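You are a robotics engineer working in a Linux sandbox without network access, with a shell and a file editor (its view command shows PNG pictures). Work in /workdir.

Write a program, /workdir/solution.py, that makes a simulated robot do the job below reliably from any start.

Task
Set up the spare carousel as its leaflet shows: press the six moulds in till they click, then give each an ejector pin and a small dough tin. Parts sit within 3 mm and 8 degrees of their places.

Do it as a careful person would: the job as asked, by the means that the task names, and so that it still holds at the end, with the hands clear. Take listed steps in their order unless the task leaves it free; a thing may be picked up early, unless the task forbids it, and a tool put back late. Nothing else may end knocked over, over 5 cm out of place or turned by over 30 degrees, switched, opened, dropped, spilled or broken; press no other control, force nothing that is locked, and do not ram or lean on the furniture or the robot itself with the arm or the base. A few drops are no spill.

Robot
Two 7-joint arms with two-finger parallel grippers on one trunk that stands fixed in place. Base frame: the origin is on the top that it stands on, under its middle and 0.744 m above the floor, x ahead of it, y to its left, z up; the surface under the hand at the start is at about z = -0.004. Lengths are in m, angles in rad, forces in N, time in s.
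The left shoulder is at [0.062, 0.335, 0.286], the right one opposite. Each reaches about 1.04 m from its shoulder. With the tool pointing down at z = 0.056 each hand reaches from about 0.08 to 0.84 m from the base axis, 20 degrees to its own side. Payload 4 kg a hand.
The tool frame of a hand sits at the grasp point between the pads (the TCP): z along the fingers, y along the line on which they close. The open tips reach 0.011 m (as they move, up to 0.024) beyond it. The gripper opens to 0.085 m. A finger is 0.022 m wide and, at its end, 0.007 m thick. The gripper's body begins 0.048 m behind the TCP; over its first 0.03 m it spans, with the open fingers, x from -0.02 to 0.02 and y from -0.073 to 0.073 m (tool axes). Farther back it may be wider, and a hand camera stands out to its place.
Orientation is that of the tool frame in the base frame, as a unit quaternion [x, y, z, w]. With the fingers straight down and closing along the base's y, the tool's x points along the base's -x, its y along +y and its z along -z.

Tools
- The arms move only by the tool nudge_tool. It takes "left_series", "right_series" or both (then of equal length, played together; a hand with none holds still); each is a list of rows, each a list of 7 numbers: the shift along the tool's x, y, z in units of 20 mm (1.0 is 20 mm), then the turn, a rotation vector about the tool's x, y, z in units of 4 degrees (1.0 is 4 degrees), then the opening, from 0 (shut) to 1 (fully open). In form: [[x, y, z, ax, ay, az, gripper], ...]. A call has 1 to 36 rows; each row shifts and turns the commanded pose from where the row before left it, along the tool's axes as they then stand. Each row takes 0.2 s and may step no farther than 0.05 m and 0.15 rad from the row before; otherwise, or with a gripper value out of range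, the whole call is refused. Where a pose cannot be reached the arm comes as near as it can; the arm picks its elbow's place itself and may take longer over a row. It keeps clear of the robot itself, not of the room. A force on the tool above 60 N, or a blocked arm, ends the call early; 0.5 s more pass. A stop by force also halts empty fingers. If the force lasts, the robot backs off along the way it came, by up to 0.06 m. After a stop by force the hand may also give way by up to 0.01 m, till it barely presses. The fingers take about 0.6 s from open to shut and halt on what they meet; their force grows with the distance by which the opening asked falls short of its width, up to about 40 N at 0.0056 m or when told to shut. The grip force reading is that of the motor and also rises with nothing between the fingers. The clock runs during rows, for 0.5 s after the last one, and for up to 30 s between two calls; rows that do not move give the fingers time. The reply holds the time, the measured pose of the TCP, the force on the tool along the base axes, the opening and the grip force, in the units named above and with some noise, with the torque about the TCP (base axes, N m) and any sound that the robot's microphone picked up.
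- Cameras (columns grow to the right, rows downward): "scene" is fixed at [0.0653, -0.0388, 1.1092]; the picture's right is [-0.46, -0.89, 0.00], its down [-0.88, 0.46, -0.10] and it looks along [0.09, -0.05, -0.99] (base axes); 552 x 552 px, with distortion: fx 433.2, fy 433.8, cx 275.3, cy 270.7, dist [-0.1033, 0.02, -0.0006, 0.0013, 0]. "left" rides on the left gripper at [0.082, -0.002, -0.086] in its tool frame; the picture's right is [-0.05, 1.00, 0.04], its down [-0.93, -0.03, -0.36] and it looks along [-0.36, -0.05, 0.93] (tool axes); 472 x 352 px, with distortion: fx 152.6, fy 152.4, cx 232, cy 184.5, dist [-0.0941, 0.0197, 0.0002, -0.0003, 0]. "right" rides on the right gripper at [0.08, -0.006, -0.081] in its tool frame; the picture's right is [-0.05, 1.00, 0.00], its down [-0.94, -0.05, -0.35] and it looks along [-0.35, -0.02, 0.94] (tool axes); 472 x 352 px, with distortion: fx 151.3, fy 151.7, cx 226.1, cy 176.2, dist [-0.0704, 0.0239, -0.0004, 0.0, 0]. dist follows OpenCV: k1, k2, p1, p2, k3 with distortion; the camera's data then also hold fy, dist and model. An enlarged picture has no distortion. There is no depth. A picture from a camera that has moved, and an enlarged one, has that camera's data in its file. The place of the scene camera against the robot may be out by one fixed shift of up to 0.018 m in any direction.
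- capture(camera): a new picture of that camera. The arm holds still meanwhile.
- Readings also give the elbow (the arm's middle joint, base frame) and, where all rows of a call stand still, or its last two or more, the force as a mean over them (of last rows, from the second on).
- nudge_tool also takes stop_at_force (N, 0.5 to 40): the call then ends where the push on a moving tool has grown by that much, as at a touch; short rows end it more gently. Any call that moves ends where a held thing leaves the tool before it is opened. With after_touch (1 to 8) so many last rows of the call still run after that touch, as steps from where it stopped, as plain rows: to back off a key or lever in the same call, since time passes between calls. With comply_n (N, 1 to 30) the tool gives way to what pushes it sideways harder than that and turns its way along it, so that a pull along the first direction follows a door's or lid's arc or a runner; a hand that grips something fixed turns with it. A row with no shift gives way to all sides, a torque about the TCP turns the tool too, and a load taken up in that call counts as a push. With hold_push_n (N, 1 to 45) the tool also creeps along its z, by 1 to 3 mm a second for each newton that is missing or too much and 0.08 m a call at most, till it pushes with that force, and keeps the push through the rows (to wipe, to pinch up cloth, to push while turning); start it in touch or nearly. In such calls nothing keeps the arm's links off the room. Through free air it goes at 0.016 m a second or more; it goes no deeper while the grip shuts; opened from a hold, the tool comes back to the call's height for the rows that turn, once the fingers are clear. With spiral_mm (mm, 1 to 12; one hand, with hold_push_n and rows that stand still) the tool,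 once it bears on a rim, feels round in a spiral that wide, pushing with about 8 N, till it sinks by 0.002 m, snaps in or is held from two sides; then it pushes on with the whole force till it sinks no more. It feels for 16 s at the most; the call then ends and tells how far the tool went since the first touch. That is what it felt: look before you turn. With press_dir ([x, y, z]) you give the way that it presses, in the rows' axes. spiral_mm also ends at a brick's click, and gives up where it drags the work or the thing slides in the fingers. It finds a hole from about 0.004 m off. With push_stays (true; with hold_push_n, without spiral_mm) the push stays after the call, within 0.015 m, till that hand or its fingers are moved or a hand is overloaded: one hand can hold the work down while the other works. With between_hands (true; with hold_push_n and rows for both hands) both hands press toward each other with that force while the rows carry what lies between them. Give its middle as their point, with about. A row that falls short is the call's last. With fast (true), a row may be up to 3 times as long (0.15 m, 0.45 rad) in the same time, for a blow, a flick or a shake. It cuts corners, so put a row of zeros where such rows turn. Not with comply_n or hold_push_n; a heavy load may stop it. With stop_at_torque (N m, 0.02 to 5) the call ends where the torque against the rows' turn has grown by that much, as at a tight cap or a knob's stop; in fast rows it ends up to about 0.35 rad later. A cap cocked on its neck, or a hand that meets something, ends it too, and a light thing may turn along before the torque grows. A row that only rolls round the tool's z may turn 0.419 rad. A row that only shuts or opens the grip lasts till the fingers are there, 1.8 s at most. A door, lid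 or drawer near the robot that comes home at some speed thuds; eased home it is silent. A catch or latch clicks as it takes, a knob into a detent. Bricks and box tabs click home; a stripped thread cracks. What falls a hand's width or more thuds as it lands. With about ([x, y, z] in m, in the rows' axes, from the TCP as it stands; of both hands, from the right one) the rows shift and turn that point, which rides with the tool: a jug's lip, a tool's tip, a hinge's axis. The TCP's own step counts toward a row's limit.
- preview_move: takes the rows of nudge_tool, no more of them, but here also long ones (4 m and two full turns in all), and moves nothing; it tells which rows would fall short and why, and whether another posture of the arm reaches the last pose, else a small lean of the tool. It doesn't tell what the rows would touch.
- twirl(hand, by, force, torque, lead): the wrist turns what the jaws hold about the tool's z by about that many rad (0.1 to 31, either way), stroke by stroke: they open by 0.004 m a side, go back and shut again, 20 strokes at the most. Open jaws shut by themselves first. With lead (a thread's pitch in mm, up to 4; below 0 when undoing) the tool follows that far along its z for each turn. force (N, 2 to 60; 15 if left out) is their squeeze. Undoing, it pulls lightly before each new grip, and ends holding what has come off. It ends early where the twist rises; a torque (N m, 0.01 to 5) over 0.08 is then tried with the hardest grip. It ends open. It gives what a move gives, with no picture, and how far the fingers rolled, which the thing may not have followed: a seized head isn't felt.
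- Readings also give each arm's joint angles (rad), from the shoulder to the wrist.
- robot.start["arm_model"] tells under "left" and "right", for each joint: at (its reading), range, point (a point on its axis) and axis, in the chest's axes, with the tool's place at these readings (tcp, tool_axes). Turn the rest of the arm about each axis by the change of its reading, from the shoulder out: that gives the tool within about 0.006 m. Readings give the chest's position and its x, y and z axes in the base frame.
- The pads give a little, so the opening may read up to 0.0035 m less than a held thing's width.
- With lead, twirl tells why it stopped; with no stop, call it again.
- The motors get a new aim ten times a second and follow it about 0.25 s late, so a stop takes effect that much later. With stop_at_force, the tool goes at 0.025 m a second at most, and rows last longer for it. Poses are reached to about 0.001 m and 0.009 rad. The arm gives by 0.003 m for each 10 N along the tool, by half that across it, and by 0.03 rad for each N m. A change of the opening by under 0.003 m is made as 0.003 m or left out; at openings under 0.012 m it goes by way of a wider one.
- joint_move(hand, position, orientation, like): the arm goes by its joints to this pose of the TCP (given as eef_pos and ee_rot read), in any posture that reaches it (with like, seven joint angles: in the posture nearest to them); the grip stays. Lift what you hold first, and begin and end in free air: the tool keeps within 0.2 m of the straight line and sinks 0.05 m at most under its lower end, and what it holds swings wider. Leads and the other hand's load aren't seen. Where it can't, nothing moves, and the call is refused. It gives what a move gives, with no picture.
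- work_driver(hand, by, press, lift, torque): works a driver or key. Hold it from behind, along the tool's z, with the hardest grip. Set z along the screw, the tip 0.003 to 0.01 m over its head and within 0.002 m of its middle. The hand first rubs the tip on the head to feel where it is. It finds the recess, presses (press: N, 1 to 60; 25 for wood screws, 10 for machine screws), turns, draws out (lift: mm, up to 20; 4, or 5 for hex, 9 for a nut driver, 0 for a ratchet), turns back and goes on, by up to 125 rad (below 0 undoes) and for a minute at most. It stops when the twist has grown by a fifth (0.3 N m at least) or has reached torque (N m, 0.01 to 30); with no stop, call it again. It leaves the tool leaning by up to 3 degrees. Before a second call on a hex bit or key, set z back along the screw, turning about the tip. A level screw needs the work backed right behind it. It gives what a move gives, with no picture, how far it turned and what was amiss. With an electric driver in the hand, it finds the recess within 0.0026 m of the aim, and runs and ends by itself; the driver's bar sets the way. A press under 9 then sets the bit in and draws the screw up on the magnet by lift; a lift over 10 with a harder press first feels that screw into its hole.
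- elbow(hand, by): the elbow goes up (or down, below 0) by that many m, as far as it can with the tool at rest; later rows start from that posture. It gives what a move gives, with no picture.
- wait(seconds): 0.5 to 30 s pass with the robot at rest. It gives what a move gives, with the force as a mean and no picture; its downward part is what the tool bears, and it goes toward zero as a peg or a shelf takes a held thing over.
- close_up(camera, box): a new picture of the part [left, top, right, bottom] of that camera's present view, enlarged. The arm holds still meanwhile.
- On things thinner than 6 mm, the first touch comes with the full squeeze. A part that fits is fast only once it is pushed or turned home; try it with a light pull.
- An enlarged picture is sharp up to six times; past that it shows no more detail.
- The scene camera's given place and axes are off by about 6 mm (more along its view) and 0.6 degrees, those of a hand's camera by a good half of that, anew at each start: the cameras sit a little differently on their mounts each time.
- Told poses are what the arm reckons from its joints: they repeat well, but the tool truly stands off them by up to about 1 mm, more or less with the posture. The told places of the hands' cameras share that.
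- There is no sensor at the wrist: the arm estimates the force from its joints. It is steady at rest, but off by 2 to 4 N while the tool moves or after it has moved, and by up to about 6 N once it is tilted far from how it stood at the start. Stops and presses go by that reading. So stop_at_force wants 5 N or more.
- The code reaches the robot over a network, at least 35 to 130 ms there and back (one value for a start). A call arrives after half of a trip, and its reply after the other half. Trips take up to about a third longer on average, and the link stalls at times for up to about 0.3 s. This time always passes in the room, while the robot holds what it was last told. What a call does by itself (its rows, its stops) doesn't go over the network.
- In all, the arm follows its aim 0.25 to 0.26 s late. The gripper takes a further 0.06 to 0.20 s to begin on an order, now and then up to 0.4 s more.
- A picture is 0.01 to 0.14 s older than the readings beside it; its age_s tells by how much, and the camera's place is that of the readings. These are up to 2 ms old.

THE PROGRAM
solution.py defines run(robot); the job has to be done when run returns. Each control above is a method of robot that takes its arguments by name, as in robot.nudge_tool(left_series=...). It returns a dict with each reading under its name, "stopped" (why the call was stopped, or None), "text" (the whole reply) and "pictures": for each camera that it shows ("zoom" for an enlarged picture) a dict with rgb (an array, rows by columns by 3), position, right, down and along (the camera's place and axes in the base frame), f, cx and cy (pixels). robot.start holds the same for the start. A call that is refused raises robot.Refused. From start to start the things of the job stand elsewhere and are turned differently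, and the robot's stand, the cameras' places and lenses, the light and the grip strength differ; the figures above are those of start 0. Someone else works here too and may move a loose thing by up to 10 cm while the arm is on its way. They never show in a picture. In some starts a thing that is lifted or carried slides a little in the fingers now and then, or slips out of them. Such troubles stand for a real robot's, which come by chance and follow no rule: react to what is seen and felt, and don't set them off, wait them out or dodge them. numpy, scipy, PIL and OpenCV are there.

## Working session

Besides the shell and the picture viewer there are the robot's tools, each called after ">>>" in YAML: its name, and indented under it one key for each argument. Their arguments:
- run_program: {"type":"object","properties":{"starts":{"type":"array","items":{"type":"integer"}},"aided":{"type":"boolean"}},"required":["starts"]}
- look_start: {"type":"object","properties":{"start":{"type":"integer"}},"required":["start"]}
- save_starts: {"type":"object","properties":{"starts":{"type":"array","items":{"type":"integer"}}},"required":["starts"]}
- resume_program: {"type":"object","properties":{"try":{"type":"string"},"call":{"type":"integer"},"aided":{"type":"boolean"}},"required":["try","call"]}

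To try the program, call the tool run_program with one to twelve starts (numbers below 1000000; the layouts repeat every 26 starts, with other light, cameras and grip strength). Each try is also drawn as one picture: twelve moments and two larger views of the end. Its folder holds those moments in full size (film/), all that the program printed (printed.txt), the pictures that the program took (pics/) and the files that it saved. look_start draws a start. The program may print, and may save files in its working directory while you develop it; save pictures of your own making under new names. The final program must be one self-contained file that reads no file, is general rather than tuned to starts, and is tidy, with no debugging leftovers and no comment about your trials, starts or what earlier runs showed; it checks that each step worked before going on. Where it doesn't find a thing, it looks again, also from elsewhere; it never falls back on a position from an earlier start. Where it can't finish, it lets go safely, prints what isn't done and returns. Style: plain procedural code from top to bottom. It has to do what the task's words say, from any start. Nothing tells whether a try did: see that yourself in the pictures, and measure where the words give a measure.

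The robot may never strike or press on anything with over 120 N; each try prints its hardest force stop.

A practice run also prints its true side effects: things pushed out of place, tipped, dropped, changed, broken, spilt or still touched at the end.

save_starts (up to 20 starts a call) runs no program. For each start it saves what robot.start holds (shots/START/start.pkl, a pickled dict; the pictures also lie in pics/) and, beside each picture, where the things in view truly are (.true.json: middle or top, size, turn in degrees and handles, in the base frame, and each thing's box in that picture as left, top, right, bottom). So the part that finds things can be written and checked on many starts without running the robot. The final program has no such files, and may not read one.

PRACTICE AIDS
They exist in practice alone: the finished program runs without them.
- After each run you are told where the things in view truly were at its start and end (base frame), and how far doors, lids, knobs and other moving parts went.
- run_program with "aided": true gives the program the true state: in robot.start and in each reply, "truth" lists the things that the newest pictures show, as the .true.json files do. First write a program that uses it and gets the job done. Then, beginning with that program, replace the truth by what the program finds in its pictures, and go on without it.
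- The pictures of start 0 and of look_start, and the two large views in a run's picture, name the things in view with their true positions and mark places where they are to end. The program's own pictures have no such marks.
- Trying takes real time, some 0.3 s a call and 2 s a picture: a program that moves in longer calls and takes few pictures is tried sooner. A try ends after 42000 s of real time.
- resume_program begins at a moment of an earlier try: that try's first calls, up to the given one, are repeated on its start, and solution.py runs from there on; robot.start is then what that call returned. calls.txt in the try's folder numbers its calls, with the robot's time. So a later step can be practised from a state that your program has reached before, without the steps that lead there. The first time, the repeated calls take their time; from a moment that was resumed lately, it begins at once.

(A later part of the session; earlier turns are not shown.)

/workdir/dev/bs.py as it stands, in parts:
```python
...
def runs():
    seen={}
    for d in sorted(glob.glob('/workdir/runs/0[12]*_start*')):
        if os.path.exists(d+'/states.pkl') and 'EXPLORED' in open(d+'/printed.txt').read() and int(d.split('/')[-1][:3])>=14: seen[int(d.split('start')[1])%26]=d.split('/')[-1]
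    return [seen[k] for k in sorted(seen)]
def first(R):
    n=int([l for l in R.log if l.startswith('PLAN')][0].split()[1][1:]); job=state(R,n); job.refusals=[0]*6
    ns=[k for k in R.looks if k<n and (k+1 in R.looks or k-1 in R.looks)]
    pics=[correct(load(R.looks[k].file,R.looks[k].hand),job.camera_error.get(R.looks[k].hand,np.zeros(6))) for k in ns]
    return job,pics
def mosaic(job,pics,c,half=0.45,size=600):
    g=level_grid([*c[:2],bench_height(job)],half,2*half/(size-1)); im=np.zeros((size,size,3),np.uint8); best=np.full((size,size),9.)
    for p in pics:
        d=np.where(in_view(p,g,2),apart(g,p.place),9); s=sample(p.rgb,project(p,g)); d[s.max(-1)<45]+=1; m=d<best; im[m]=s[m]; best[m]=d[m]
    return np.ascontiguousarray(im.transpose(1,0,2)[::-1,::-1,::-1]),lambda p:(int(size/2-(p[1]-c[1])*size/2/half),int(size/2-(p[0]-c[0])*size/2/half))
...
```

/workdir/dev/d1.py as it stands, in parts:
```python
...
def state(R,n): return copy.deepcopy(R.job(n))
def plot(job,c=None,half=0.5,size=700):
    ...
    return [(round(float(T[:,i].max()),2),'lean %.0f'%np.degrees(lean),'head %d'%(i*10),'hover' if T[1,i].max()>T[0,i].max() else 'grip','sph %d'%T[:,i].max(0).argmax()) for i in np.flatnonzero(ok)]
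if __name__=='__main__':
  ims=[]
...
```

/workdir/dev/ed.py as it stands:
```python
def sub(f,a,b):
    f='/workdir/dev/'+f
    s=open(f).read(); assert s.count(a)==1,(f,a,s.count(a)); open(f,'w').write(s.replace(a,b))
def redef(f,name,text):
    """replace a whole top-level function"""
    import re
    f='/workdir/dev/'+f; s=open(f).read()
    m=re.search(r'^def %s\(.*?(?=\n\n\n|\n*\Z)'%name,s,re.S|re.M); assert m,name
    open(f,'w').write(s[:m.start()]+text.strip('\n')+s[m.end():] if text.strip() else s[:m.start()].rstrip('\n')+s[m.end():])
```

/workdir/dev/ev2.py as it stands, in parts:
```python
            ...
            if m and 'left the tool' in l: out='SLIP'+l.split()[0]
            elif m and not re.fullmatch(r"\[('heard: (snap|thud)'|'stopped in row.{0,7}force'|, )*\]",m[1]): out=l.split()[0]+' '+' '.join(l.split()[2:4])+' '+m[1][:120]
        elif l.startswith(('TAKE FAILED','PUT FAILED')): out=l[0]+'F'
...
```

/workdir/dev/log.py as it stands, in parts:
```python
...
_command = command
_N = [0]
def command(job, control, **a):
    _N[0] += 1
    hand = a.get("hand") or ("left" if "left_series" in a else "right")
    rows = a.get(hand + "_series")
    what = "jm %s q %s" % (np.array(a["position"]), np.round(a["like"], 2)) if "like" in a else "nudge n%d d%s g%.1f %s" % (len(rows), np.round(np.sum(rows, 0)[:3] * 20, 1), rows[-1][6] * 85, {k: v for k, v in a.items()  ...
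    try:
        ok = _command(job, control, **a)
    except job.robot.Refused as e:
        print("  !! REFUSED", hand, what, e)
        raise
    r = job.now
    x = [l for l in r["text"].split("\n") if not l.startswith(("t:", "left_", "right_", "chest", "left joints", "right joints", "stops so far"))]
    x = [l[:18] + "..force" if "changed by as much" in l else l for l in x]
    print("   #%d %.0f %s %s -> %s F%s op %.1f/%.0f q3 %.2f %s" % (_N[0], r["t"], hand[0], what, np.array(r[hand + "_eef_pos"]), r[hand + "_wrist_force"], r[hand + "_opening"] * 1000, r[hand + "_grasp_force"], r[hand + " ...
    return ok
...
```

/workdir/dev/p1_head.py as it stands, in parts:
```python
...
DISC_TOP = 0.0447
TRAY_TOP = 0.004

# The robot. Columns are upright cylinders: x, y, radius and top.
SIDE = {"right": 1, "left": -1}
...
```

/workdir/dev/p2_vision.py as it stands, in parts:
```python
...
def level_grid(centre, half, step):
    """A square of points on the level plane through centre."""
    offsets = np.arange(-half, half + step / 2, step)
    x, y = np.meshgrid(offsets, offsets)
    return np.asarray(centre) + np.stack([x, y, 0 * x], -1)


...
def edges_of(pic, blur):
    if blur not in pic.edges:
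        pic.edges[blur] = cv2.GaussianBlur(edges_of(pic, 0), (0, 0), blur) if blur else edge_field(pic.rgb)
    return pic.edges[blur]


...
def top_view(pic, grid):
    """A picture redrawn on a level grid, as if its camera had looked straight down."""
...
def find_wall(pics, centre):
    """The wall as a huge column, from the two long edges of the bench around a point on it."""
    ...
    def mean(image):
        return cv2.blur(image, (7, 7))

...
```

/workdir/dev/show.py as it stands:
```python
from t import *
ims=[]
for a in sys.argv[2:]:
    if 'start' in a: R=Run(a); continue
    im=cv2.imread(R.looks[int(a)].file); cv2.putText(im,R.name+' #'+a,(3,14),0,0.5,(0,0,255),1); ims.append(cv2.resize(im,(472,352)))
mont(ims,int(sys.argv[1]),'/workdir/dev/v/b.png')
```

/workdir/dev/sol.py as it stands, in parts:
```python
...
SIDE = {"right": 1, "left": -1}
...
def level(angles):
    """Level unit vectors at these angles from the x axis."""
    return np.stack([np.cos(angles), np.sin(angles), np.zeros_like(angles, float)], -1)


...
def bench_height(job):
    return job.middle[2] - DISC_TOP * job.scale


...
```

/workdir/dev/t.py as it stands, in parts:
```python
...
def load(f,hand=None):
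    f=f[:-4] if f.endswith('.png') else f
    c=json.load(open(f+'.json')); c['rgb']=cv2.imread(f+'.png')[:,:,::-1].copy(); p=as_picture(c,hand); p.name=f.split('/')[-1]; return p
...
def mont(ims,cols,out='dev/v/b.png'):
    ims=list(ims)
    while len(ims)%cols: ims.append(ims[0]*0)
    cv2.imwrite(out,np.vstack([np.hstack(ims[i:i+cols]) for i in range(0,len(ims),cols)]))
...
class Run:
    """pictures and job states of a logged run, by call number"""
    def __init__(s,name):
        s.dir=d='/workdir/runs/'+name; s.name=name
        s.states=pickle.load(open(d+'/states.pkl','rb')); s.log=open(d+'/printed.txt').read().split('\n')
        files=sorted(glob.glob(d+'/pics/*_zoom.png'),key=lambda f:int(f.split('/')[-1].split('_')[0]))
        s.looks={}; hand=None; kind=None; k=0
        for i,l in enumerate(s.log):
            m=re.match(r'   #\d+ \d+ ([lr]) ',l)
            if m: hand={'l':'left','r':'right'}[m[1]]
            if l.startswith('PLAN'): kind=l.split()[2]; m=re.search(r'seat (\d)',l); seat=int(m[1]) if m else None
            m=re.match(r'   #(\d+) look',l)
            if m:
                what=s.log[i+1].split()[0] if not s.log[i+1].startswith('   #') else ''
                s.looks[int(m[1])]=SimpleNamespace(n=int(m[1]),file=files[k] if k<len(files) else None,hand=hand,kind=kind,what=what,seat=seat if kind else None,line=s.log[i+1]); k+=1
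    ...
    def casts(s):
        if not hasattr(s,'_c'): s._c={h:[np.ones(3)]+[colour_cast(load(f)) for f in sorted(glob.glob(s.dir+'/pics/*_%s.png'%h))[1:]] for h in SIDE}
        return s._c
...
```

```bash
cd /workdir && sed -i "s/    x = \[l\[:18\]/    x = [l for l in x if not l.startswith('hardest press') or l not in _SEEN and not _SEEN.add(l)]\n    x = [l[:18]/; s/^_N = \[0\]/_N = [0]; _SEEN = set()/" dev/log.py && sed -i "s/'heard: (snap|thud)'|/'heard: (snap|thud)'|'hardest press[^']*'|/" dev/ev2.py && python3 dev/ev2.py 026 | grep -v "NONE:  S#[0-9]* ([^)]*)$" | cut -c1-330
```

```text
== 026_start208
  #246 mould L 165,-224,29 s3 t-0 l-0 c1: #267 l nudge ['the left tool went since the first touch: [-0.0006, -0.0004, -0.0039]']
  #317 pin L 472,-160,33 s2 t-0 l-0 c0: TF S#326 (0.31 524,-188,-8 z-0.09)
  #401 pin L 464,315,33 s1 t-0 l-0 c1: gone TF S#405 (0.55 428,363,54 z0.93)
  #463 pin L 268,321,14 z-0.28 sN t17 l-90 c2: gone TF S#470 (0.50 298,228,11 z0.93)
  #625 pin R 553,-756,6 z-0.18 sN t0 l-100 c1: gone TF S#630 (0.49 450,-739,-1 z0.07)
  #674 pin R 267,321,13 z-0.28 sN t17 l-90 c3: TF S#690 (0.59 298,227,14 z0.99)
  #697 pin R 269,318,13 z0.30 sN t12 l-60 c4: TF
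  #707 pin L 268,317,13 z0.34 sN t9 l-60 c5: gone TF S#716 (0.50 298,228,11 z0.96)
  #723 pin L 352,193,0 z-0.91 sN t-16 l140 c0: gone TF S#727 (0.58 354,195,14 z0.97)
  #826 pin R 330,-717,7 z0.01 s1 t45 l-45 c2: TF S#838 (0.52 353,-722,-5 z0.03)
  #846 pin R 380,-727,7 z0.06 s1 t47 l-39 c2: TF S#857 (0.52 454,-740,-7 z-0.01)
  #864 pin R 332,-718,7 z0.06 s1 t47 l-39 c4: gone TF S#870 (0.52 353,-722,-5 z0.04)
  #878 pin R 239,-702,7 z0.07 s1 t47 l-39 c4: gone TF S#883 (0.53 260,-706,-5 z0.03)
  #897 pin R 272,-707,7 z-0.00 s1 t45 l-45 c2: TF S#909 (0.52 353,-722,-6 z0.04)
  #917 pin R 359,-723,7 z0.07 s1 t41 l-45 c2: TF S#928 (0.52 398,-730,-7 z-0.01)
  #935 pin R 210,-697,7 z0.06 sN t-3 l-90 c1: TF S#946 (0.55 261,-706,-4 z0.08)
  #959 pin R 330,-718,7 z0.00 sN t-0 l-90 c1: TF S#970 (0.52 353,-723,0 z0.12)
  #977 pin R 380,-727,7 z0.12 s1 t44 l-39 c4: gone TF S#981 (0.51 353,-722,0 z0.08)
  #988 pin R 389,-728,7 z0.07 sN t-4 l-90 c1: TF S#999 (0.52 453,-741,1 z0.13)
  #1006 pin R 453,-740,7 z0.13 s1 t51 l-32 c2: gone TF S#1010 (0.51 454,-740,0 z0.06)
  #1017 pin R 323,-717,7 z0.06 sN t-7 l80 c1: gone TF S#1021 (0.53 353,-723,0 z0.10)
  #1028 pin R 360,-724,7 z0.10 s1 t45 l-39 c4: TF S#1039 (0.53 353,-722,0 z0.06)
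  #1046 pin R 380,-727,7 z0.06 sN t-7 l80 c1: gone TF S#1050 (0.53 454,-740,1 z0.10)
  #1057 pin R 453,-740,7 z0.10 s1 t45 l-39 c3: gone TF S#1061 (0.50 454,-739,-6 z0.03)
  #1068 pin R 333,-718,7 z0.06 sN t14 l100 c1: TF S#1079 (0.52 353,-722,-5 z0.06)
  #1086 pin R 292,-712,7 z0.10 s1 t45 l-39 c2: gone TF S#1091 (0.53 260,-706,0 z0.07) STAGE FAILED pin
  #1138 tin R 232,-594,16 s4 t-0 l-0 c0: TRAVEL FAILED #1148 right [ 0.259  -0.322   0.1202]
  #1178 tin R 190,-541,16 s3 t-12 l-12 c0: Not done: 1 of the six seats lack their pin. Not done: 1 of the six seats lack their tin. END #1200
== 026_start210
  #444 tin R 531,-900,13 s3 t12 l12 c0: END #464
== 026_start212
  #307 pin L 98,-117,34 s0 t-0 l-0 c0: gone TF S#313 (0.33 106,-191,10 z0.27)
  #321 pin L 106,-190,9 z0.27 sN t25 l100 c1: rest 460,303 t30 z0.34 S#338 (0.49 369,331,13 z0.93)
  #345 pin L 460,291,8 z0.25 s1 t37 l-39 c1: SLIP#355 TF S#355 (0.50 369,330,13 z0.90)
  #362 pin R 428,308,8 z0.24 s1 t54 l-22 c2: SLIP#377 TF S#377 (0.52 369,331,15 z0.98)
  #451 pin R 120,0,34 s4 t-12 l-12 c0: SLIP#460 TF S#460 (0.47 142,6,8 z0.24)
  #467 pin R 141,6,8 z0.24 s4 t31 l-45 c2: NOT SEATED #488 pin [-2.   2.4  0. ] 0.24 PF S#488 COUNTED #495 pin 4
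  #588 tin L 245,-294,17 s1 t-0 l-0 c0: END #617
== 026_start215 FISH #127 [ 0.4893 -0.3285  0.0339] rest 180,85 t-30 z0.25 SLIP#144 TRAVEL FAILED #144 right [0.1806 0.0854 0.1085] S#146 (0.32 582,-203,-8 z-0.41)
  #180 mould R 345,-56,22 s2 t-0 l-0 c0: gone TF S#186
  #373 pin L 207,-384,26 s0 t-12 l-12 c0:   !! REFUSED left jm [ 0.4517 -0.1853  0.2304] q [1.02 0.9  0.   0.73 0.21 1.52 1.59] it found no way there; n   !! REFUSED left jm [ 0.3436 -0.2974  0.1758] q [ 1.15  1.06  0.    0.53  0.    1.53 -0.11] it found no way t
  #512 tin R 350,-550,10 s3 t-0 l-0 c0: SLIP#524 NOT SEATED #527 tin [-2.95  4.05  0.  ] 0.41 PF S#527 (0.26 450,-500,-21 z0.32)
  #709 tin NONE:  STAGE FAILED tin Not done: 1 of the six seats lack their tin. END #710
== 026_start218
  #499 tin R 181,-392,17 s4 t-22 l-22 c0: END #520
== 026_start219
  #494 tin L 175,-353,11 s1 t-12 l-12 c0: END #523
== 026_start221
  #176 mould R 340,52,27 s0 t-0 l-0 c0: SLIP#186 TRAVEL FAILED #186 right [ 0.322  -0.2577  0.1287] PF S#186 (0.56 448,-183,32 z0.89)
  #307 pin L 200,-142,31 s0 t-0 l-0 c0: SLIP#317 TF S#317 (0.41 231,-130,6 z0.26)
  #343 pin L 493,-56,31 s1 t-0 l-0 c0: gone TF S#346 (0.36 398,-19,6 z0.27)
  #378 pin R 444,-94,31 s5 t-0 l-0 c0: gone TF S#381 (0.40 428,-18,7 z0.27)
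  #409 pin R 424,-154,31 s5 t-0 l-0 c0: gone TF S#412 (0.43 379,-185,7 z0.26)
  #419 pin L 379,-185,6 z0.26 sN t15 l90 c2: rest 490,63 t10 z0.17 S#438 (0.53 469,116,12 z0.99)
  #485 pin L 231,-130,6 z0.26 sN t-25 l-100 c18: rest 412,87 t-30 z0.33 S#502 (0.55 471,115,11 z0.99)
  #509 pin R 383,86,6 z0.26 s5 t43 l-32 c2: SLIP#523 TF S#523 (0.52 361,85,-1 z0.96)
  #530 pin R 360,85,-6 z-1.00 sN t-40 l140 c0: rest 405,35 t50 z-0.03 S#545 (0.52 473,116,12 z1.00)
  #673 tin R 123,-484,14 s3 t-22 l-22 c0: END #695
== 026_start222
  #482 tin R 268,-209,14 s0 t-12 l-12 c0: END #503
== 026_start223
  #167 mould R 422,-107,28 s4 t-0 l-0 c0: gone TF S#173
  #487 tin R 71,-567,14 s3 t-12 l-12 c0: TRAVEL FAILED #497 right [ 0.2061 -0.3507  0.1261] END #509
== 026_start224
  #126 mould R 262,-373,28 s2 t-12 l-12 c0: gone TF S#132
  #163 mould R 214,-434,28 s2 t-12 l-12 c0: SLIP#172 TF S#172 (0.63 276,-377,-3 z-1.00)
  #179 mould R 276,-377,-3 z-1.00 sN t-29 l150 c0: rest 529,-385 t60 z-0.01   !! REFUSED right jm [ 0.5293 -0.3851  0.37  ] q [-0.67  0.11  0.    2.07  1.85 -0.99 -1.15] it found no way    !! REFUSED right jm [ 0.6153 -0.5493  0.419 ] q [-0.5   0.12  0.02  1.96  1.41 -0.28 -0.8 ] it found no way  S#201 #203 r jm ['stopped (right
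  #209 mould R 556,-378,23 z-0.05 sN t-23 l70 c1: #212 r jm ['the right wrist leant on something, up to 36 N', 'hardest press of base, trunk or arm so far: 36 N', 'stopped (right h TRAVEL FAILED #212 right [ 0.5958 -0.3956  0.1294]
  #212 mould R 556,-378,23 z-0.05 sN t-23 l70 c3: #214 r jm ['the right wrist leant on something, up to 49 N', 'hardest press of base, trunk or arm so far: 49 N', 'stopped (right h TRAVEL FAILED #214 right [ 0.5958 -0.3956  0.1294]
  #214 mould R 556,-378,23 z-0.05 sN t17 l110 c0: #215 r jm ['the right wrist leant on something, up to 12 N', 'hardest press of base, trunk or arm so far: 49 N'] rest 503,-382 t60 z0.68   !! REFUSED right jm [ 0.5402 -0.5798  0.361 ] q [-0.59  0.07  0.    2.19  0.78 -0.27 -0.  ] it found no way    !! REFUSED right jm [ 0.4376 -
  #530 tin R 193,-907,16 s4 t-0 l-0 c0: END #551
```

```bash
cd /workdir && sed -n '/^REST/,/#217 /p' runs/026_start224/printed.txt | head -42 | grep -v look | sed 's/the commanded pose is now the measured one//; s/hardest press of base, trunk or arm so far//' | cut -c1-330; cd dev; cat > q.py <<'EOF'
from bs import *
R=Run('026_start224'); job,pics=first(R); im,P=mosaic(job,pics,np.array([0.4,-0.45,0]),half=0.5,size=700)
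job=state(R,209)
mont([im,plot(job,np.array([0.4,-0.45,0]))],2,'v/b.png')
EOF
python3 q.py
```

```text
REST #189 [ 0.5293 -0.3851  0.0307] tilt 60 axis [ 0.87  0.5  -0.01]
   #190 362 r jm [ 0.2821 -0.3757  0.37  ] q [-0.05  0.15  0.    1.62  0.12  1.87  0.24] -> [ 0.282  -0.3755  0.37  ] F[0.6, 0.2, -2.0] op 52.9/49 q3 0.01 
   #191 367 r jm [ 0.5576 -0.6336  0.4032] q [-0.36  0.13  0.    1.85  0.98  0.44 -0.45] -> [ 0.5575 -0.633   0.4034] F[-2.0, 0.0, -2.0] op 52.9/49 q3 0.04 
  !! REFUSED right jm [ 0.5293 -0.3851  0.37  ] q [-0.67  0.11  0.    2.07  1.85 -0.99 -1.15] it found no way there; nothing moved
  !! REFUSED right jm [ 0.6153 -0.5493  0.419 ] q [-0.5   0.12  0.02  1.96  1.41 -0.28 -0.8 ] it found no way there; nothing moved
   #194 369 r jm [ 0.5998 -0.6089  0.4222] q [-0.41  0.12  0.03  1.9   1.19  0.07 -0.62] -> [ 0.5999 -0.6085  0.4219] F[0.1, -0.8, -1.6] op 52.9/48 q3 0.03 
   #195 371 r jm [ 0.6153 -0.5493  0.419 ] q [-0.5   0.12  0.02  1.96  1.41 -0.28 -0.8 ] -> [ 0.6087 -0.5535  0.4196] F[-15.7, -0.7, -1.5] op 51.5/47 q3 0.01 
   #196 374 r jm [ 0.5293 -0.3851  0.37  ] q [-0.67  0.11  0.    2.07  1.85 -0.99 -1.15] -> [ 0.5295 -0.3851  0.3696] F[-1.5, 2.0, -0.2] op 51.5/47 q3 0.05 
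   #197 378 r jm [ 0.5293 -0.3851  0.1227] q [-0.67  0.76  0.    2.34  1.22 -1.03 -0.05] -> [ 0.529  -0.3852  0.1227] F[-1.7, 2.2, -2.6] op 51.5/47 q3 -0.02 
   #198 383 r nudge n24 d[-81.5  -0.   46.8] g41.1 {'stop_at_force': 5} -> [ 0.53   -0.3845  0.032 ] F[-2.4, 1.9, 1.1] op 51.5/47 q3 -0.01 ['stopped in row 24 ..force']
   #199 384 r nudge n1 d[-3.5  0.1  0.6] g41.1 {'stop_at_force': 5} -> [ 0.5297 -0.3845  0.0319] F[-1.2, 1.4, 0.2] op 51.5/47 q3 -0.01 ['stopped in row 1 (..force']
   #200 386 r nudge n2 d[0. 0. 0.] g71.1  -> [ 0.5297 -0.3845  0.0319] F[-1.3, 1.5, -0.2] op 70.8/0 q3 -0.01 
   #201 387 r nudge n5 d[ 79.8   0.2 -45.9] g71.1  -> [ 0.5293 -0.3849  0.1241] F[-1.0, 3.0, -0.8] op 70.8/0 q3 -0.05 
SEARCH #201 mould [ 0.5293 -0.3849  0.1241]
   #202 392 r jm [ 0.5294 -0.3859  0.37  ] q [-0.68  0.11  0.    2.07  1.85 -1.   -1.15] -> [ 0.5289 -0.3856  0.3708] F[-2.6, 3.2, -0.7] op 70.8/0 q3 -0.00 
   #203 394 r jm [ 0.6346 -0.5817  0.3921] q [-0.37  0.2   0.    1.85  0.92  0.11 -1.4 ] -> [ 0.6279 -0.5071  0.4032] F[-8.3, 3.2, -3.1] op 71.3/1 q3 -0.05 ['stopped (right hand): the force on the tool passed its limit at 76 N (the readings are from after the stop); ']
TRAVEL FAILED #203 right [ 0.5329 -0.3602  0.24  ]
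   #204 400 r jm [ 0.4644 -0.3773  0.27  ] q [-0.12  0.27  0.    1.66 -0.    1.21  0.  ] -> [ 0.4638 -0.3772  0.2698] F[-0.8, -0.2, -0.3] op 77.3/0 q3 0.00 
   #205 401 r jm [ 0.5045 -0.382   0.24  ] q [-0.12  0.39  0.    1.59 -0.    1.16  0.  ] -> [ 0.5049 -0.3818  0.2394] F[-2.0, 0.7, -0.1] op 77.3/0 q3 0.01 
   #206 402 r nudge n2 d[0. 0. 0.] g85.0  -> [ 0.5048 -0.3818  0.2395] F[-2.3, 1.1, -1.1] op 85.1/0 q3 0.01 
   #208 407 r jm [ 0.5271 -0.4098  0.24  ] q [-0.17  0.45  0.    1.5   0.    1.19  1.65] -> [ 0.5273 -0.4099  0.2399] F[0.2, 1.6, -0.7] op 85.1/0 q3 -0.03 
  TUMBLED 95.5s 0.50 [ 557. -378.   21.] [ 0.87  0.49 -0.05] 0.48 [ 535. -390.   22.] [-0.87 -0.49  0.05]
FOUND #209 mould -83,-349(0.57) 129,-427(0.63) 556,-377(0.50 ax[ 0.87  0.49 -0.05])
PLAN #209 mould [0, 1, 0, 1, 1, 0] right [ 0.5566 -0.378   0.0232] [ 0.87  0.49 -0.05] seat None tilt -23 lean 70 cost 1.32 2.4s
   #210 439 r nudge n2 d[0. 0. 0.] g62.1  -> [ 0.5271 -0.4099  0.24  ] F[-0.1, 1.1, -0.7] op 62.3/0 q3 -0.03 
   #211 440 r jm [ 0.5279 -0.4108  0.2902] q [-0.17  0.41  0.    1.39  0.    1.34  1.66] -> [ 0.5283 -0.4109  0.2901] F[-1.0, 1.5, 0.2] op 62.3/0 q3 -0.04 
   #212 443 r jm [ 0.5958 -0.3956  0.1294] q [-0.12  1.13  0.    0.64 -0.    1.87  0.69] -> [ 0.5533 -0.4069  0.241 ] F[0.9, 0.0, 0.0] op 62.3/0 q3 -0.01 ['the right wrist leant on something, up to 36 N', ': 36 N', 'stopped (right hand): the arm was blocked (hand on something outside); ']
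TRAVEL FAILED #212 right [ 0.5958 -0.3956  0.1294]
PLAN #212 mould [0, 1, 0, 1, 1, 0] right [ 0.5566 -0.378   0.0232] [ 0.87  0.49 -0.05] seat None tilt -23 lean 70 cost 3.32 2.6s
   #213 445 r jm [ 0.5532 -0.4083  0.2916] q [-0.16  0.63  0.    1.05 -0.    1.67  1.29] -> [ 0.5536 -0.4083  0.2918] F[0.0, 2.1, -1.1] op 62.3/0 q3 -0.01 [': 36 N']
   #214 446 r jm [ 0.5958 -0.3956  0.1294] q [-0.12  1.13  0.    0.64 -0.    1.87  0.69] -> [ 0.5565 -0.408   0.2816] F[-1.1, 1.5, 1.7] op 62.3/0 q3 0.00 ['the right wrist leant on something, up to 49 N', ': 49 N', 'stopped (right hand): the arm was blocked (hand on something outside); ']
TRAVEL FAILED #214 right [ 0.5958 -0.3956  0.1294]
PLAN #214 mould [0, 1, 0, 1, 1, 0] right [ 0.5566 -0.378   0.0232] [ 0.87  0.49 -0.05] seat None tilt 17 lean 110 cost 0.26 3.5s
   #215 449 r jm [ 0.4836 -0.3981  0.3113] q [-0.16  0.46  0.    1.27 -0.    1.64  1.23] -> [ 0.4838 -0.3981  0.3119] F[-0.8, 1.2, -0.9] op 62.3/0 q3 -0.01 ['the right wrist leant on something, up to 12 N', ': 49 N']
   #216 453 r jm [ 0.5104 -0.404   0.13  ] q [-0.31  0.45  0.    1.98 -0.43  0.54  1.18] -> [ 0.5105 -0.4039  0.1302] F[-1.3, 1.4, 0.9] op 62.3/0 q3 -0.03 [': 49 N']
REST #224 [ 0.5039 -0.3824  0.0345] tilt 60 axis [0.63 0.37 0.68]
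   #225 471 r jm [ 0.4379 -0.3718  0.186 ] q [-0.28  0.2   0.    2.14 -0.37  0.63  1.07] -> [ 0.4372 -0.372   0.1865] F[0.6, 0.5, -1.8] op 54.1/48 q3 0.01 [': 49 N']
  !! REFUSED right jm [ 0.5402 -0.5798  0.361 ] q [-0.59  0.07  0.    2.19  0.78 -0.27 -0.  ] it found no way there; nothing moved
   #227 474 r jm [ 0.4917 -0.5446  0.2521] q [-0.43  0.13  0.01  2.17  0.2   0.18  0.54] -> [ 0.4917 -0.5445  0.2521] F[-1.2, 0.1, -1.4] op 54.1/50 q3 0.06 [': 49 N']
```

View /workdir/dev/v/b.png

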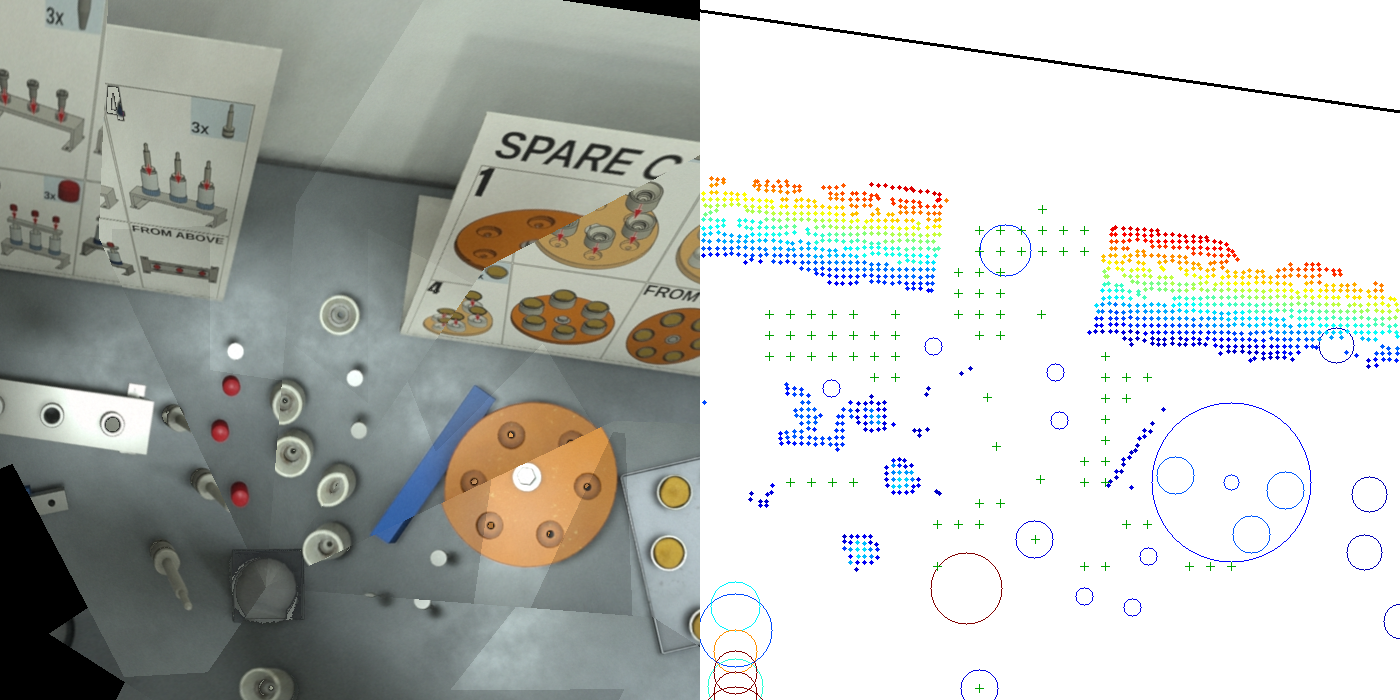

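```bash
cd /workdir/dev && cat > w.py <<'EOF'
from d1 import *
def wall_sets():
    if os.path.exists('/tmp/wall.pkl'): return pickle.load(open('/tmp/wall.pkl','rb'))
    out=[]
    for d in sorted(glob.glob('/workdir/runs/0[12]*_start*'),key=lambda d:int(d.split('start')[1])%26):
        if not (os.path.exists(d+'/states.pkl') and 'EXPLORED' in open(d+'/printed.txt').read() and int(d.split('/')[-1][:3])>=14): continue
        R=Run(d.split('/')[-1]); job=R.job(min(R.states)); last=R.job(max(R.states))
        fs=sorted([f for h in SIDE for f in glob.glob(d+'/pics/*_%s.png'%h) if not f.split('/')[-1].startswith('000')],key=lambda f:int(f.split('/')[-1].split('_')[0]))
        out.append((R.name,fs,job.middle,bench_height(job),bench_height(last),last.clutter))
    pickle.dump(out,open('/tmp/wall.pkl','wb')); return out
if __name__=='__main__':
  for name,fs,middle,bench,true_bench,clutter in wall_sets():
    pics=[load(f) for f in fs[1::3]]
    grid = level_grid([0.3,middle[1],bench], 0.64, 0.004)
    field = np.mean([edges_of(top_view(pic, grid), 0) for pic in pics], 0)
    angles, offsets = np.radians(np.arange(-25, 25, 0.25)), np.arange(-0.6, 1.0, 0.004)
    lines = np.array([np.histogram(grid @ level(angle), offsets, weights=field @ level(2 * angle)[:2])[0] for angle in angles])
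    front, back = lines * (offsets[1:] < 0), lines * (offsets[1:] > 0.62)
    best = (front.max(1) + back.max(1)).argmax()
    f,b=offsets[front[best].argmax()],offsets[back[best].argmax()]
    rest=back[best]*(abs(offsets[:-1]-b)>0.03)
    c=clutter[(clutter[:,2]<1)&(clutter[:,3]>0.15)]; far=np.quantile(c[:,:2]@level(angles[best])[:2],0.98)
    print(int(name.split('start')[1])%26,name[:3],'a%.1f f%.2f b%.2f w%.2f s%.0f/%.0f 2nd %.2f/%.0f leaf%+.2f'%(np.degrees(angles[best]),f,b,b-f,front[best].max(),back[best].max(),offsets[rest.argmax()],rest.max(),far-b))
EOF
python3 w.py
```

```text
0 021 a-10.0 f-0.04 b0.74 w0.79 s42/29 2nd 0.78/6 leaf-0.05
0 026 a-10.0 f-0.04 b0.76 w0.80 s34/34 2nd 0.65/9 leaf-0.06
1 014 a6.0 f-0.05 b0.75 w0.80 s73/22 2nd 0.69/15 leaf-0.08
1 025 a5.8 f-0.06 b0.73 w0.79 s41/29 2nd 0.68/14 leaf-0.06
2 026 a8.8 f-0.07 b0.69 w0.76 s100/19 2nd 0.73/14 leaf-0.05
2 021 a9.5 f-0.08 b0.70 w0.78 s118/30 2nd 0.62/9 leaf-0.06
3 014 a6.5 f-0.08 b0.72 w0.80 s119/27 2nd 0.66/23 leaf-0.08
3 025 a6.8 f-0.08 b0.71 w0.79 s111/33 2nd 0.64/20 leaf-0.07
4 026 a7.0 f-0.06 b0.75 w0.81 s62/23 2nd 0.68/16 leaf-0.07
4 021 a7.8 f-0.07 b0.72 w0.79 s48/43 2nd 0.75/12 leaf-0.03
5 025 a0.0 f-0.08 b0.72 w0.80 s57/13 2nd 0.62/11 leaf-0.07
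5 021 a0.5 f-0.08 b0.71 w0.79 s51/22 2nd 0.90/12 leaf-0.06
6 021 a5.5 f-0.04 b0.74 w0.78 s60/34 2nd 0.69/6 leaf-0.04
6 025 a5.5 f-0.04 b0.74 w0.78 s58/20 2nd 0.77/8 leaf-0.05
7 020 a13.5 f-0.06 b0.73 w0.80 s49/21 2nd 0.69/12 leaf-0.04
7 016 a12.2 f-0.05 b0.72 w0.77 s57/14 2nd 0.68/7 leaf-0.03
7 026 a13.0 f-0.06 b0.72 w0.78 s55/19 2nd 0.75/11 leaf-0.03
7 021 a12.8 f-0.06 b0.72 w0.78 s65/18 2nd 0.69/11 leaf-0.03
8 016 a-0.8 f-0.06 b0.74 w0.80 s58/20 2nd 0.62/16 leaf-0.09
8 025 a-1.0 f-0.05 b0.92 w0.97 s50/16 2nd 0.74/12 leaf-0.27
9 025 a-10.8 f-0.05 b0.72 w0.77 s63/44 2nd 0.67/17 leaf-0.05
9 016 a-10.5 f-0.05 b0.72 w0.77 s36/21 2nd 0.67/14 leaf-0.05
10 025 a7.3 f-0.11 b0.68 w0.79 s32/30 2nd 0.63/10 leaf-0.03
10 014 a7.3 f-0.11 b0.68 w0.80 s78/45 2nd 0.62/10 leaf-0.05
10 026 a7.5 f-0.12 b0.68 w0.79 s31/32 2nd 0.62/11 leaf-0.03
11 021 a-0.5 f-0.08 b0.67 w0.74 s29/17 2nd 0.70/11 leaf-0.04
11 026 a0.0 f-0.10 b0.69 w0.79 s67/20 2nd 0.66/7 leaf-0.05
12 014 a-4.5 f-0.08 b0.70 w0.78 s49/22 2nd 0.94/12 leaf-0.04
12 025 a-4.8 f-0.08 b0.73 w0.80 s82/18 2nd 0.62/12 leaf-0.07
13 026 a-10.2 f-0.07 b0.70 w0.77 s61/15 2nd 0.74/8 leaf-0.05
14 021 a9.2 f-0.06 b0.73 w0.79 s44/50 2nd 0.68/14 leaf-0.08
14 026 a9.5 f-0.06 b0.72 w0.78 s35/41 2nd 0.66/19 leaf-0.06
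15 020 a-6.5 f-0.05 b0.73 w0.78 s74/22 2nd 0.62/12 leaf-0.06
15 016 a-5.2 f-0.05 b0.74 w0.79 s61/11 2nd 0.71/10 leaf-0.07
15 026 a-5.8 f-0.06 b0.73 w0.79 s46/16 2nd 0.62/9 leaf-0.07
16 026 a-8.2 f-0.09 b0.88 w0.97 s142/33 2nd 0.63/28 leaf-0.23
16 016 a-8.0 f-0.09 b0.70 w0.79 s137/28 2nd 0.90/26 leaf-0.04
17 015 a4.8 f-0.06 b0.74 w0.81 s49/17 2nd 0.70/10 leaf-0.07
18 015 a-5.2 f-0.05 b0.73 w0.78 s41/25 2nd 0.64/6 leaf-0.06
19 015 a6.8 f-0.08 b0.70 w0.78 s84/48 2nd 0.62/15 leaf-0.06
21 015 a13.5 f-0.08 b0.70 w0.78 s95/14 2nd 0.62/14 leaf-0.04
22 020 a6.2 f-0.04 b0.76 w0.80 s45/18 2nd 0.65/9 leaf-0.06
23 020 a-3.2 f-0.06 b0.73 w0.78 s45/20 2nd 0.63/5 leaf-0.07
24 020 a12.0 f-0.10 b0.71 w0.81 s58/36 2nd 0.64/13 leaf-0.06
25 020 a-0.5 f-0.07 b0.72 w0.80 s74/23 2nd 0.63/12 leaf-0.06
```

```bash
cd /workdir/dev && cat > e.py <<'EOF'
from ed import *
sub('p2_vision.py','''    front, back = lines * (offsets[1:] < 0), lines * (offsets[1:] > 0.62)
''','''    front = lines * (offsets[1:] < 0)
    back = lines * (abs(offsets[:-1] - offsets[front.argmax(1), None] - BENCH_DEPTH) < 0.03)
''')
sub('p1_head.py','TRAY_TOP = 0.004\n','TRAY_TOP = 0.004\nBENCH_DEPTH = 0.78\n')
EOF
python3 e.py; cat > q.py <<'EOF'
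from w import *
for name,fs,middle,bench,true_bench,clutter in wall_sets():
    w=find_wall([load(f) for f in fs[1::3]],[0.3,middle[1],bench]); print(int(name.split('start')[1])%26,'%.2f'%(np.hypot(*w[:2])-50),end=' | ')
EOF
python3 q.py; echo; sed -n '/^PLAN #512/,/^FOUND/p' ../runs/026_start215/printed.txt | tail -n +13 | cut -c1-250; python3 show.py 3 026_start215 527 530 532 534
```

```text
0 0.73 | 0 0.74 | 1 0.73 | 1 0.72 | 2 0.68 | 2 0.69 | 3 0.70 | 3 0.70 | 4 0.73 | 4 0.70 | 5 0.71 | 5 0.69 | 6 0.73 | 6 0.73 | 7 0.72 | 7 0.70 | 7 0.71 | 7 0.70 | 8 0.73 | 8 0.72 | 9 0.71 | 9 0.70 | 10 0.66 | 10 0.67 | 10 0.66 | 11 0.65 | 11 0.67 | 12 0.69 | 12 0.71 | 13 0.69 | 14 0.71 | 14 0.71 | 15 0.72 | 15 0.73 | 15 0.72 | 16 0.70 | 16 0.69 | 17 0.73 | 18 0.72 | 19 0.69 | 21 0.68 | 22 0.75 | 23 0.71 | 24 0.70 | 25 0.71 | 
   #522 887 r jm [ 0.3138 -0.3529  0.112 ] q [-0.09  0.24  0.    2.39 -0.    0.52 -0.08] -> [ 0.3139 -0.3527  0.1119] F[1.2, -0.9, 0.6] op 49.1/17 q3 -0.04 
   #523 look
AIM held d [-0.2705  0.5165  0.7701] axis [-0.0026 -0.0012 -1.    ] [-0.0035  0.0042 -1.    ] share 0.62
AIM target [0.3  0.25 0.  ]
   #524 889 r nudge n3 d[40.5 -0.6 -0. ] g46.6  -> [ 0.3529 -0.3591  0.1117] F[0.2, -0.3, 0.2] op 44.4/0 q3 -0.03 ['stopped in row 3 (right hand): the held thing left the tool; the commanded pose is now the measured one']
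   #525 890 r nudge n3 d[ -0.4   0.2 -43. ] g46.6  -> [ 0.353  -0.3595  0.155 ] F[0.7, -0.7, -0.3] op 47.2/0 q3 -0.03 
   #526 891 r nudge n2 d[-11.3  -0.5 -26.9] g46.6  -> [ 0.3425 -0.357   0.1819] F[1.2, -0.9, 0.9] op 47.2/0 q3 -0.03 
   #527 look
NOT SEATED #527 tin [-2.95  4.05  0.  ] 0.41
PUT FAILED #527
SEARCH #527 tin [ 0.3425 -0.357   0.1819]
   #528 897 r jm [ 0.3456 -0.3322  0.24  ] q [-0.01  0.03  0.    2.06 -0.    1.05 -1.69] -> [ 0.3455 -0.3326  0.2394] F[1.6, -1.1, 0.9] op 47.2/0 q3 0.04 
   #529 898 r nudge n2 d[0. 0. 0.] g85.0  -> [ 0.3454 -0.3326  0.2394] F[1.6, -1.1, 0.9] op 85.3/0 q3 0.04 
   #530 look
   #531 904 r jm [ 0.329  -0.3557  0.24  ] q [-0.1  -0.01 -0.    2.1   0.    1.05  0.  ] -> [ 0.3293 -0.3556  0.2402] F[0.4, -0.4, 1.2] op 85.3/0 q3 0.06 
   #532 look
   #533 910 r jm [ 0.3408 -0.3819  0.24  ] q [-0.18  0.03  0.    2.06  0.    1.05  1.69] -> [ 0.3407 -0.3816  0.24  ] F[1.3, -1.2, 0.3] op 85.3/0 q3 0.09 
   #534 look
  TUMBLED 60.7s 0.26 [ 450. -500.  -21.] [ 0.23 -0.92  0.32] 0.26 [ 450. -500.  -21.] [ 0.23 -0.92  0.31]
FOUND #534 tin 384,-653(0.70)
```

View /workdir/dev/v/b.png

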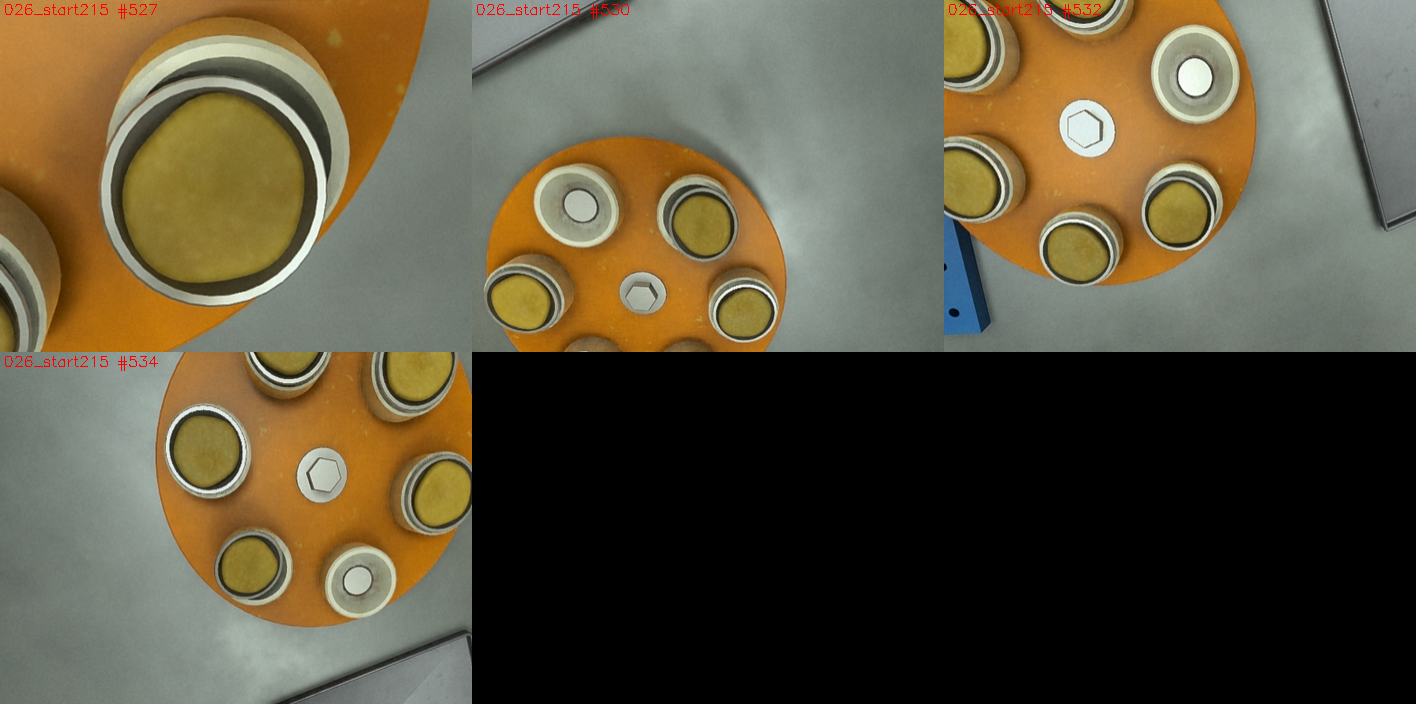

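```bash
cd /workdir/dev && sed -n 76,250p p2_vision.py
```

```text
    return np.stack([(gx * gx - gy * gy).mean(-1), (2 * gx * gy).mean(-1)], -1) * weight[..., None]


def edges_of(pic, blur):
    if blur not in pic.edges:
        pic.edges[blur] = cv2.GaussianBlur(edges_of(pic, 0), (0, 0), blur) if blur else edge_field(pic.rgb)
    return pic.edges[blur]


# ---------------------------------------------------------------- round things in pictures

@lru_cache(maxsize=None)
def visible_edges(kind, degrees, distance):
    """Edge points of a round thing, with their tangents and weights, seen from its +x side, so far off its axis."""
    profile = np.array(PROFILES[kind], float)
    solid = np.zeros((500, 1400), np.uint8)
    cv2.fillPoly(solid, [np.round(profile * [10, -10] + [0, 50]).astype(np.int32)], 1)
    solid = cv2.erode(solid, np.ones((3, 3), np.uint8))
    eye = distance * np.array([np.sin(np.radians(degrees)), 0, np.cos(np.radians(degrees))])
    points, tangents = [], []
    for (radius, height), (next_radius, next_height) in zip(profile, np.roll(profile, -1, 0)):
        if not 0 < radius < 125:
            continue
        angles = np.linspace(0, 2 * np.pi, 16 + 2 * int(radius), endpoint=False)
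        points += [[radius * np.cos(a), radius * np.sin(a), height] for a in angles]
        tangents += [[-np.sin(a), np.cos(a), 0] for a in angles]
        slope = (radius - next_radius) / max(height - next_height, 1)
        grazing = (radius + slope * (eye[2] - height)) / max(eye[0], 1)
        if next_height < height - 3 and abs(grazing) < 0.67:
            for h, side in product(np.arange(next_height + 1, height - 0.5, 1.5 * distance / eye[0]), (-1, 1)):
                outward = np.array([grazing, side * np.sqrt(1 - grazing ** 2)])
                points.append([*outward * (radius + slope * (h - height)), h])
                tangents.append([*outward * slope, 1])
    points, tangents = np.array(points), np.array(tangents)
    sight = points[:, None] + unit(eye - points)[:, None] * np.arange(0.5, 60, 0.5)[:, None]
    cells = np.stack([10 * np.hypot(sight[..., 0], sight[..., 1]), 50 - 10 * sight[..., 2]], -1)
    seen = ~sample(solid, np.round(cells)).any(1)
    points, tangents = points[seen], tangents[seen]
    flat = distance * unit(points - eye)
    weights = 1 / (1 - np.linalg.norm(flat[:, None] - flat, axis=-1) / 2).clip(0).sum(1)
    return points / 1000, tangents, weights / weights.mean()


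def outline(pic, kind, scale, tops, axes, view):
    """For each of some poses of a round thing: the pixels of its edges and the edge field expected there."""
    tops, axes = np.broadcast_arrays(np.atleast_2d(tops), np.atleast_2d(axes))
    points, tangents, weights = (values[::3 if len(tops) > 500 else 1] for values in visible_edges(kind, *view))
    across = unit(np.cross(axes, pic.place - tops + 1e-7))
    frames = np.stack([np.cross(across, axes), across, axes], 1)
    points = tops[:, None] + scale * points @ frames
    pixels = project(pic, points)
    x, y = np.moveaxis(unit(project(pic, points + 1e-4 * tangents @ frames) - pixels), -1, 0)
    return pixels, np.stack([y * y - x * x, -2 * x * y], -1) * weights[:, None]


def match(pic, kind, scale, tops, axes, view, blur=0):
    """The share of a round thing's edges that the picture shows, for each of some poses."""
    pixels, expected = outline(pic, kind, scale, tops, axes, view)
    return (sample(edges_of(pic, blur), pixels) * expected).sum(-1).mean(1)


def view_of(pic, top, axis):
    """Angle off a thing's axis (degrees) and distance (mm) of the camera, coarsely."""
    sight = pic.place - top
    degrees = np.degrees(np.arccos(np.clip(unit(sight) @ axis, -1, 1)))
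    return 3 * round(degrees / 3), 30 * max(3, round(np.linalg.norm(sight) / 0.03))


def joint_match(pics, kind, scale, tops, axes, blur=0):
    """The mean match in several pictures, for poses that are near to one another."""
    top, axis = np.reshape(tops, (-1, 3)).mean(0), unit(np.reshape(axes, (-1, 3)).mean(0))
    return np.mean([match(pic, kind, scale, tops, axes, view_of(pic, top, axis), blur) for pic in pics], 0)


def climb(score, start, steps, rounds):
    """Pattern search for the highest score; score takes rows of parameters."""
    best, steps = np.array(start, float), np.array(steps, float)
    moves = np.array(list(product(*[(0, -1, 1) if step else (0,) for step in steps])))
    moves = moves[np.abs(moves).sum(1) <= 3]
    for _ in range(60):
        values = score(best + moves * steps)
        best = best + moves[values.argmax()] * steps
        if values.argmax() == 0:
            steps, rounds = steps / 2, rounds - 1
            if rounds == 0:
                break
    return best, values.max()


def fit_upright(pic, kind, scale, guess, reach):
    """The middle of the top of an upright round thing at the height of guess, and its match."""
    def score(rows):
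        nearer = rows[:, 3:].clip(-0.025, 0.025)
        return match(pic, kind, scale, rows[:, :3] + nearer * (pic.place - rows[:, :3]), UP, view)

    pixel = max((guess - pic.place) @ pic.axes[:, 2], 0.05) / pic.focal[0]
    step = max(1.5 * pixel, 0.0008, reach / 30)
    tops = level_grid(guess, reach, step).reshape(-1, 3)
    rough = match(pic, kind, scale, tops, UP, view_of(pic, guess, UP), round(0.5 * step / pixel))
    found = []
    for _ in range(4):
        start = tops[rough.argmax()]
        rough[np.linalg.norm(tops - start, axis=1) < 1.5 * step] = -1
        view = view_of(pic, start, UP)
        found.append(climb(score, [*start, 0], [step / 2, step / 2, 0, 0.008], 4))
    best, share = max(found, key=lambda item: item[1])
    return best[:3], share


def fit_depth(pic, kind, scale, top):
    """The top of an upright thing, moved along the line of sight to where its size fits best."""
    tops = top + np.linspace(-0.008, 0.008, 33)[:, None] * (top - pic.place) / (top - pic.place)[2]
    return tops[joint_match([pic], kind, scale, tops, UP).argmax()]


def fit_pose(pics, kind, scale, tops, axes, starts=6):
    """Top, axis and match of a round thing that is near one of these poses.

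    One picture says little about distance and tilt, so these are then kept near those of the middle pose.
    """
    def poses(rows):
        return top + rows[..., :3] @ shifts, unit(axis + rows[..., 3:] @ tilts)

    def score(tops, axes, blur):
        strayed = 10 * np.abs((tops - middle) @ unit(sight)) + 0.2 * np.linalg.norm(axes - middle_axis, axis=-1)
        return joint_match(pics, kind, scale, tops, axes, blur) - strayed * (len(pics) == 1) / (1 + blur)

    tops, axes = np.broadcast_arrays(np.atleast_2d(tops), np.atleast_2d(axes))
    middle, middle_axis = tops.mean(0), unit(axes.mean(0))
    sight, found = middle - pics[0].place, []
    for index in np.argsort(-score(tops, axes, 2))[:3 * starts:3]:
        top, axis = tops[index], axes[index]
        for blur, step in ((2, 2.0), (0, 1.0)):
            across = unit(np.cross(axis, sight + 1e-7))
            shifts = np.array([across * np.linalg.norm(sight), np.cross(across, sight), 4 * sight]) / pics[0].focal[0]
            tilts = 0.02 * np.array([across, np.cross(across, axis)])
            best, value = climb(lambda rows: score(*poses(rows), blur), np.zeros(5), [step] * 5, 2 if blur else 3)
            top, axis = poses(best)
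        found.append((value, top, axis, joint_match(pics, kind, scale, top, axis)[0]))
    return max(found, key=lambda item: item[0])[1:]


def fit_held(pic, kind, scale, top, axis, tool_axes):
    """Top, axis and match of a part that may have slid between the pads, though hardly straight along the sight."""
    slides = np.array(list(product(range(-9, 10), repeat=3))) * [0.001, 0.05, 0.001]
    found, axis, share = fit_pose([pic], kind, scale, top + slides * [1, 0, 1] @ tool_axes.T,
                                  Rotation.from_rotvec(slides * [0, 1, 0] @ tool_axes.T).apply(axis))
    sight = unit(top - pic.place)
    along, across = (found - top) @ sight, np.linalg.norm(np.cross(found - top, sight))
    return found + (np.clip(along, -1.2 * across, 1.2 * across) - along) * sight, axis, share


def top_view(pic, grid):
    """A picture redrawn on a level grid, as if its camera had looked straight down."""
    step, middle = grid[0, 1, 0] - grid[0, 0, 0], grid.mean((0, 1))
    shrink = step * pic.focal[0] / np.linalg.norm(middle - pic.place)
    rgb = cv2.GaussianBlur(pic.rgb, (0, 0), 0.35 * shrink) if shrink > 1.5 else pic.rgb
    rgb = cv2.remap(rgb, project(pic, grid).astype(np.float32), None, cv2.INTER_CUBIC,
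                    borderMode=cv2.BORDER_REPLICATE)
    return SimpleNamespace(
        rgb=rgb, edges={0: edge_field(rgb, 0.5) * in_view(pic, grid, 1)[..., None]},
        place=pic.place, axes=np.diag([1.0, 1.0, -1.0]), focal=np.full(2, (pic.place[2] - middle[2]) / step),
        middle=(pic.place - grid[0, 0])[:2] / step, dist=np.zeros(5))


def ring_map(pic, grid, radii):
    """For each point of a level grid: how complete the circles of these radii around it are."""
    step = grid[0, 1, 0] - grid[0, 0, 0]
    field = edges_of(top_view(pic, grid), 0)
    size = int(max(radii) / step) + 2
    y, x = np.mgrid[-size:size + 1, -size:size + 1]
    ring = sum(np.maximum(0, 1 - abs(np.hypot(x, y) - radius / step)) for radius in radii)
    kernel = ring / ring.sum() * np.exp(2j * np.arctan2(y, x))
    return cv2.filter2D(field[..., 0], -1, kernel.real) + cv2.filter2D(field[..., 1], -1, kernel.imag)
```

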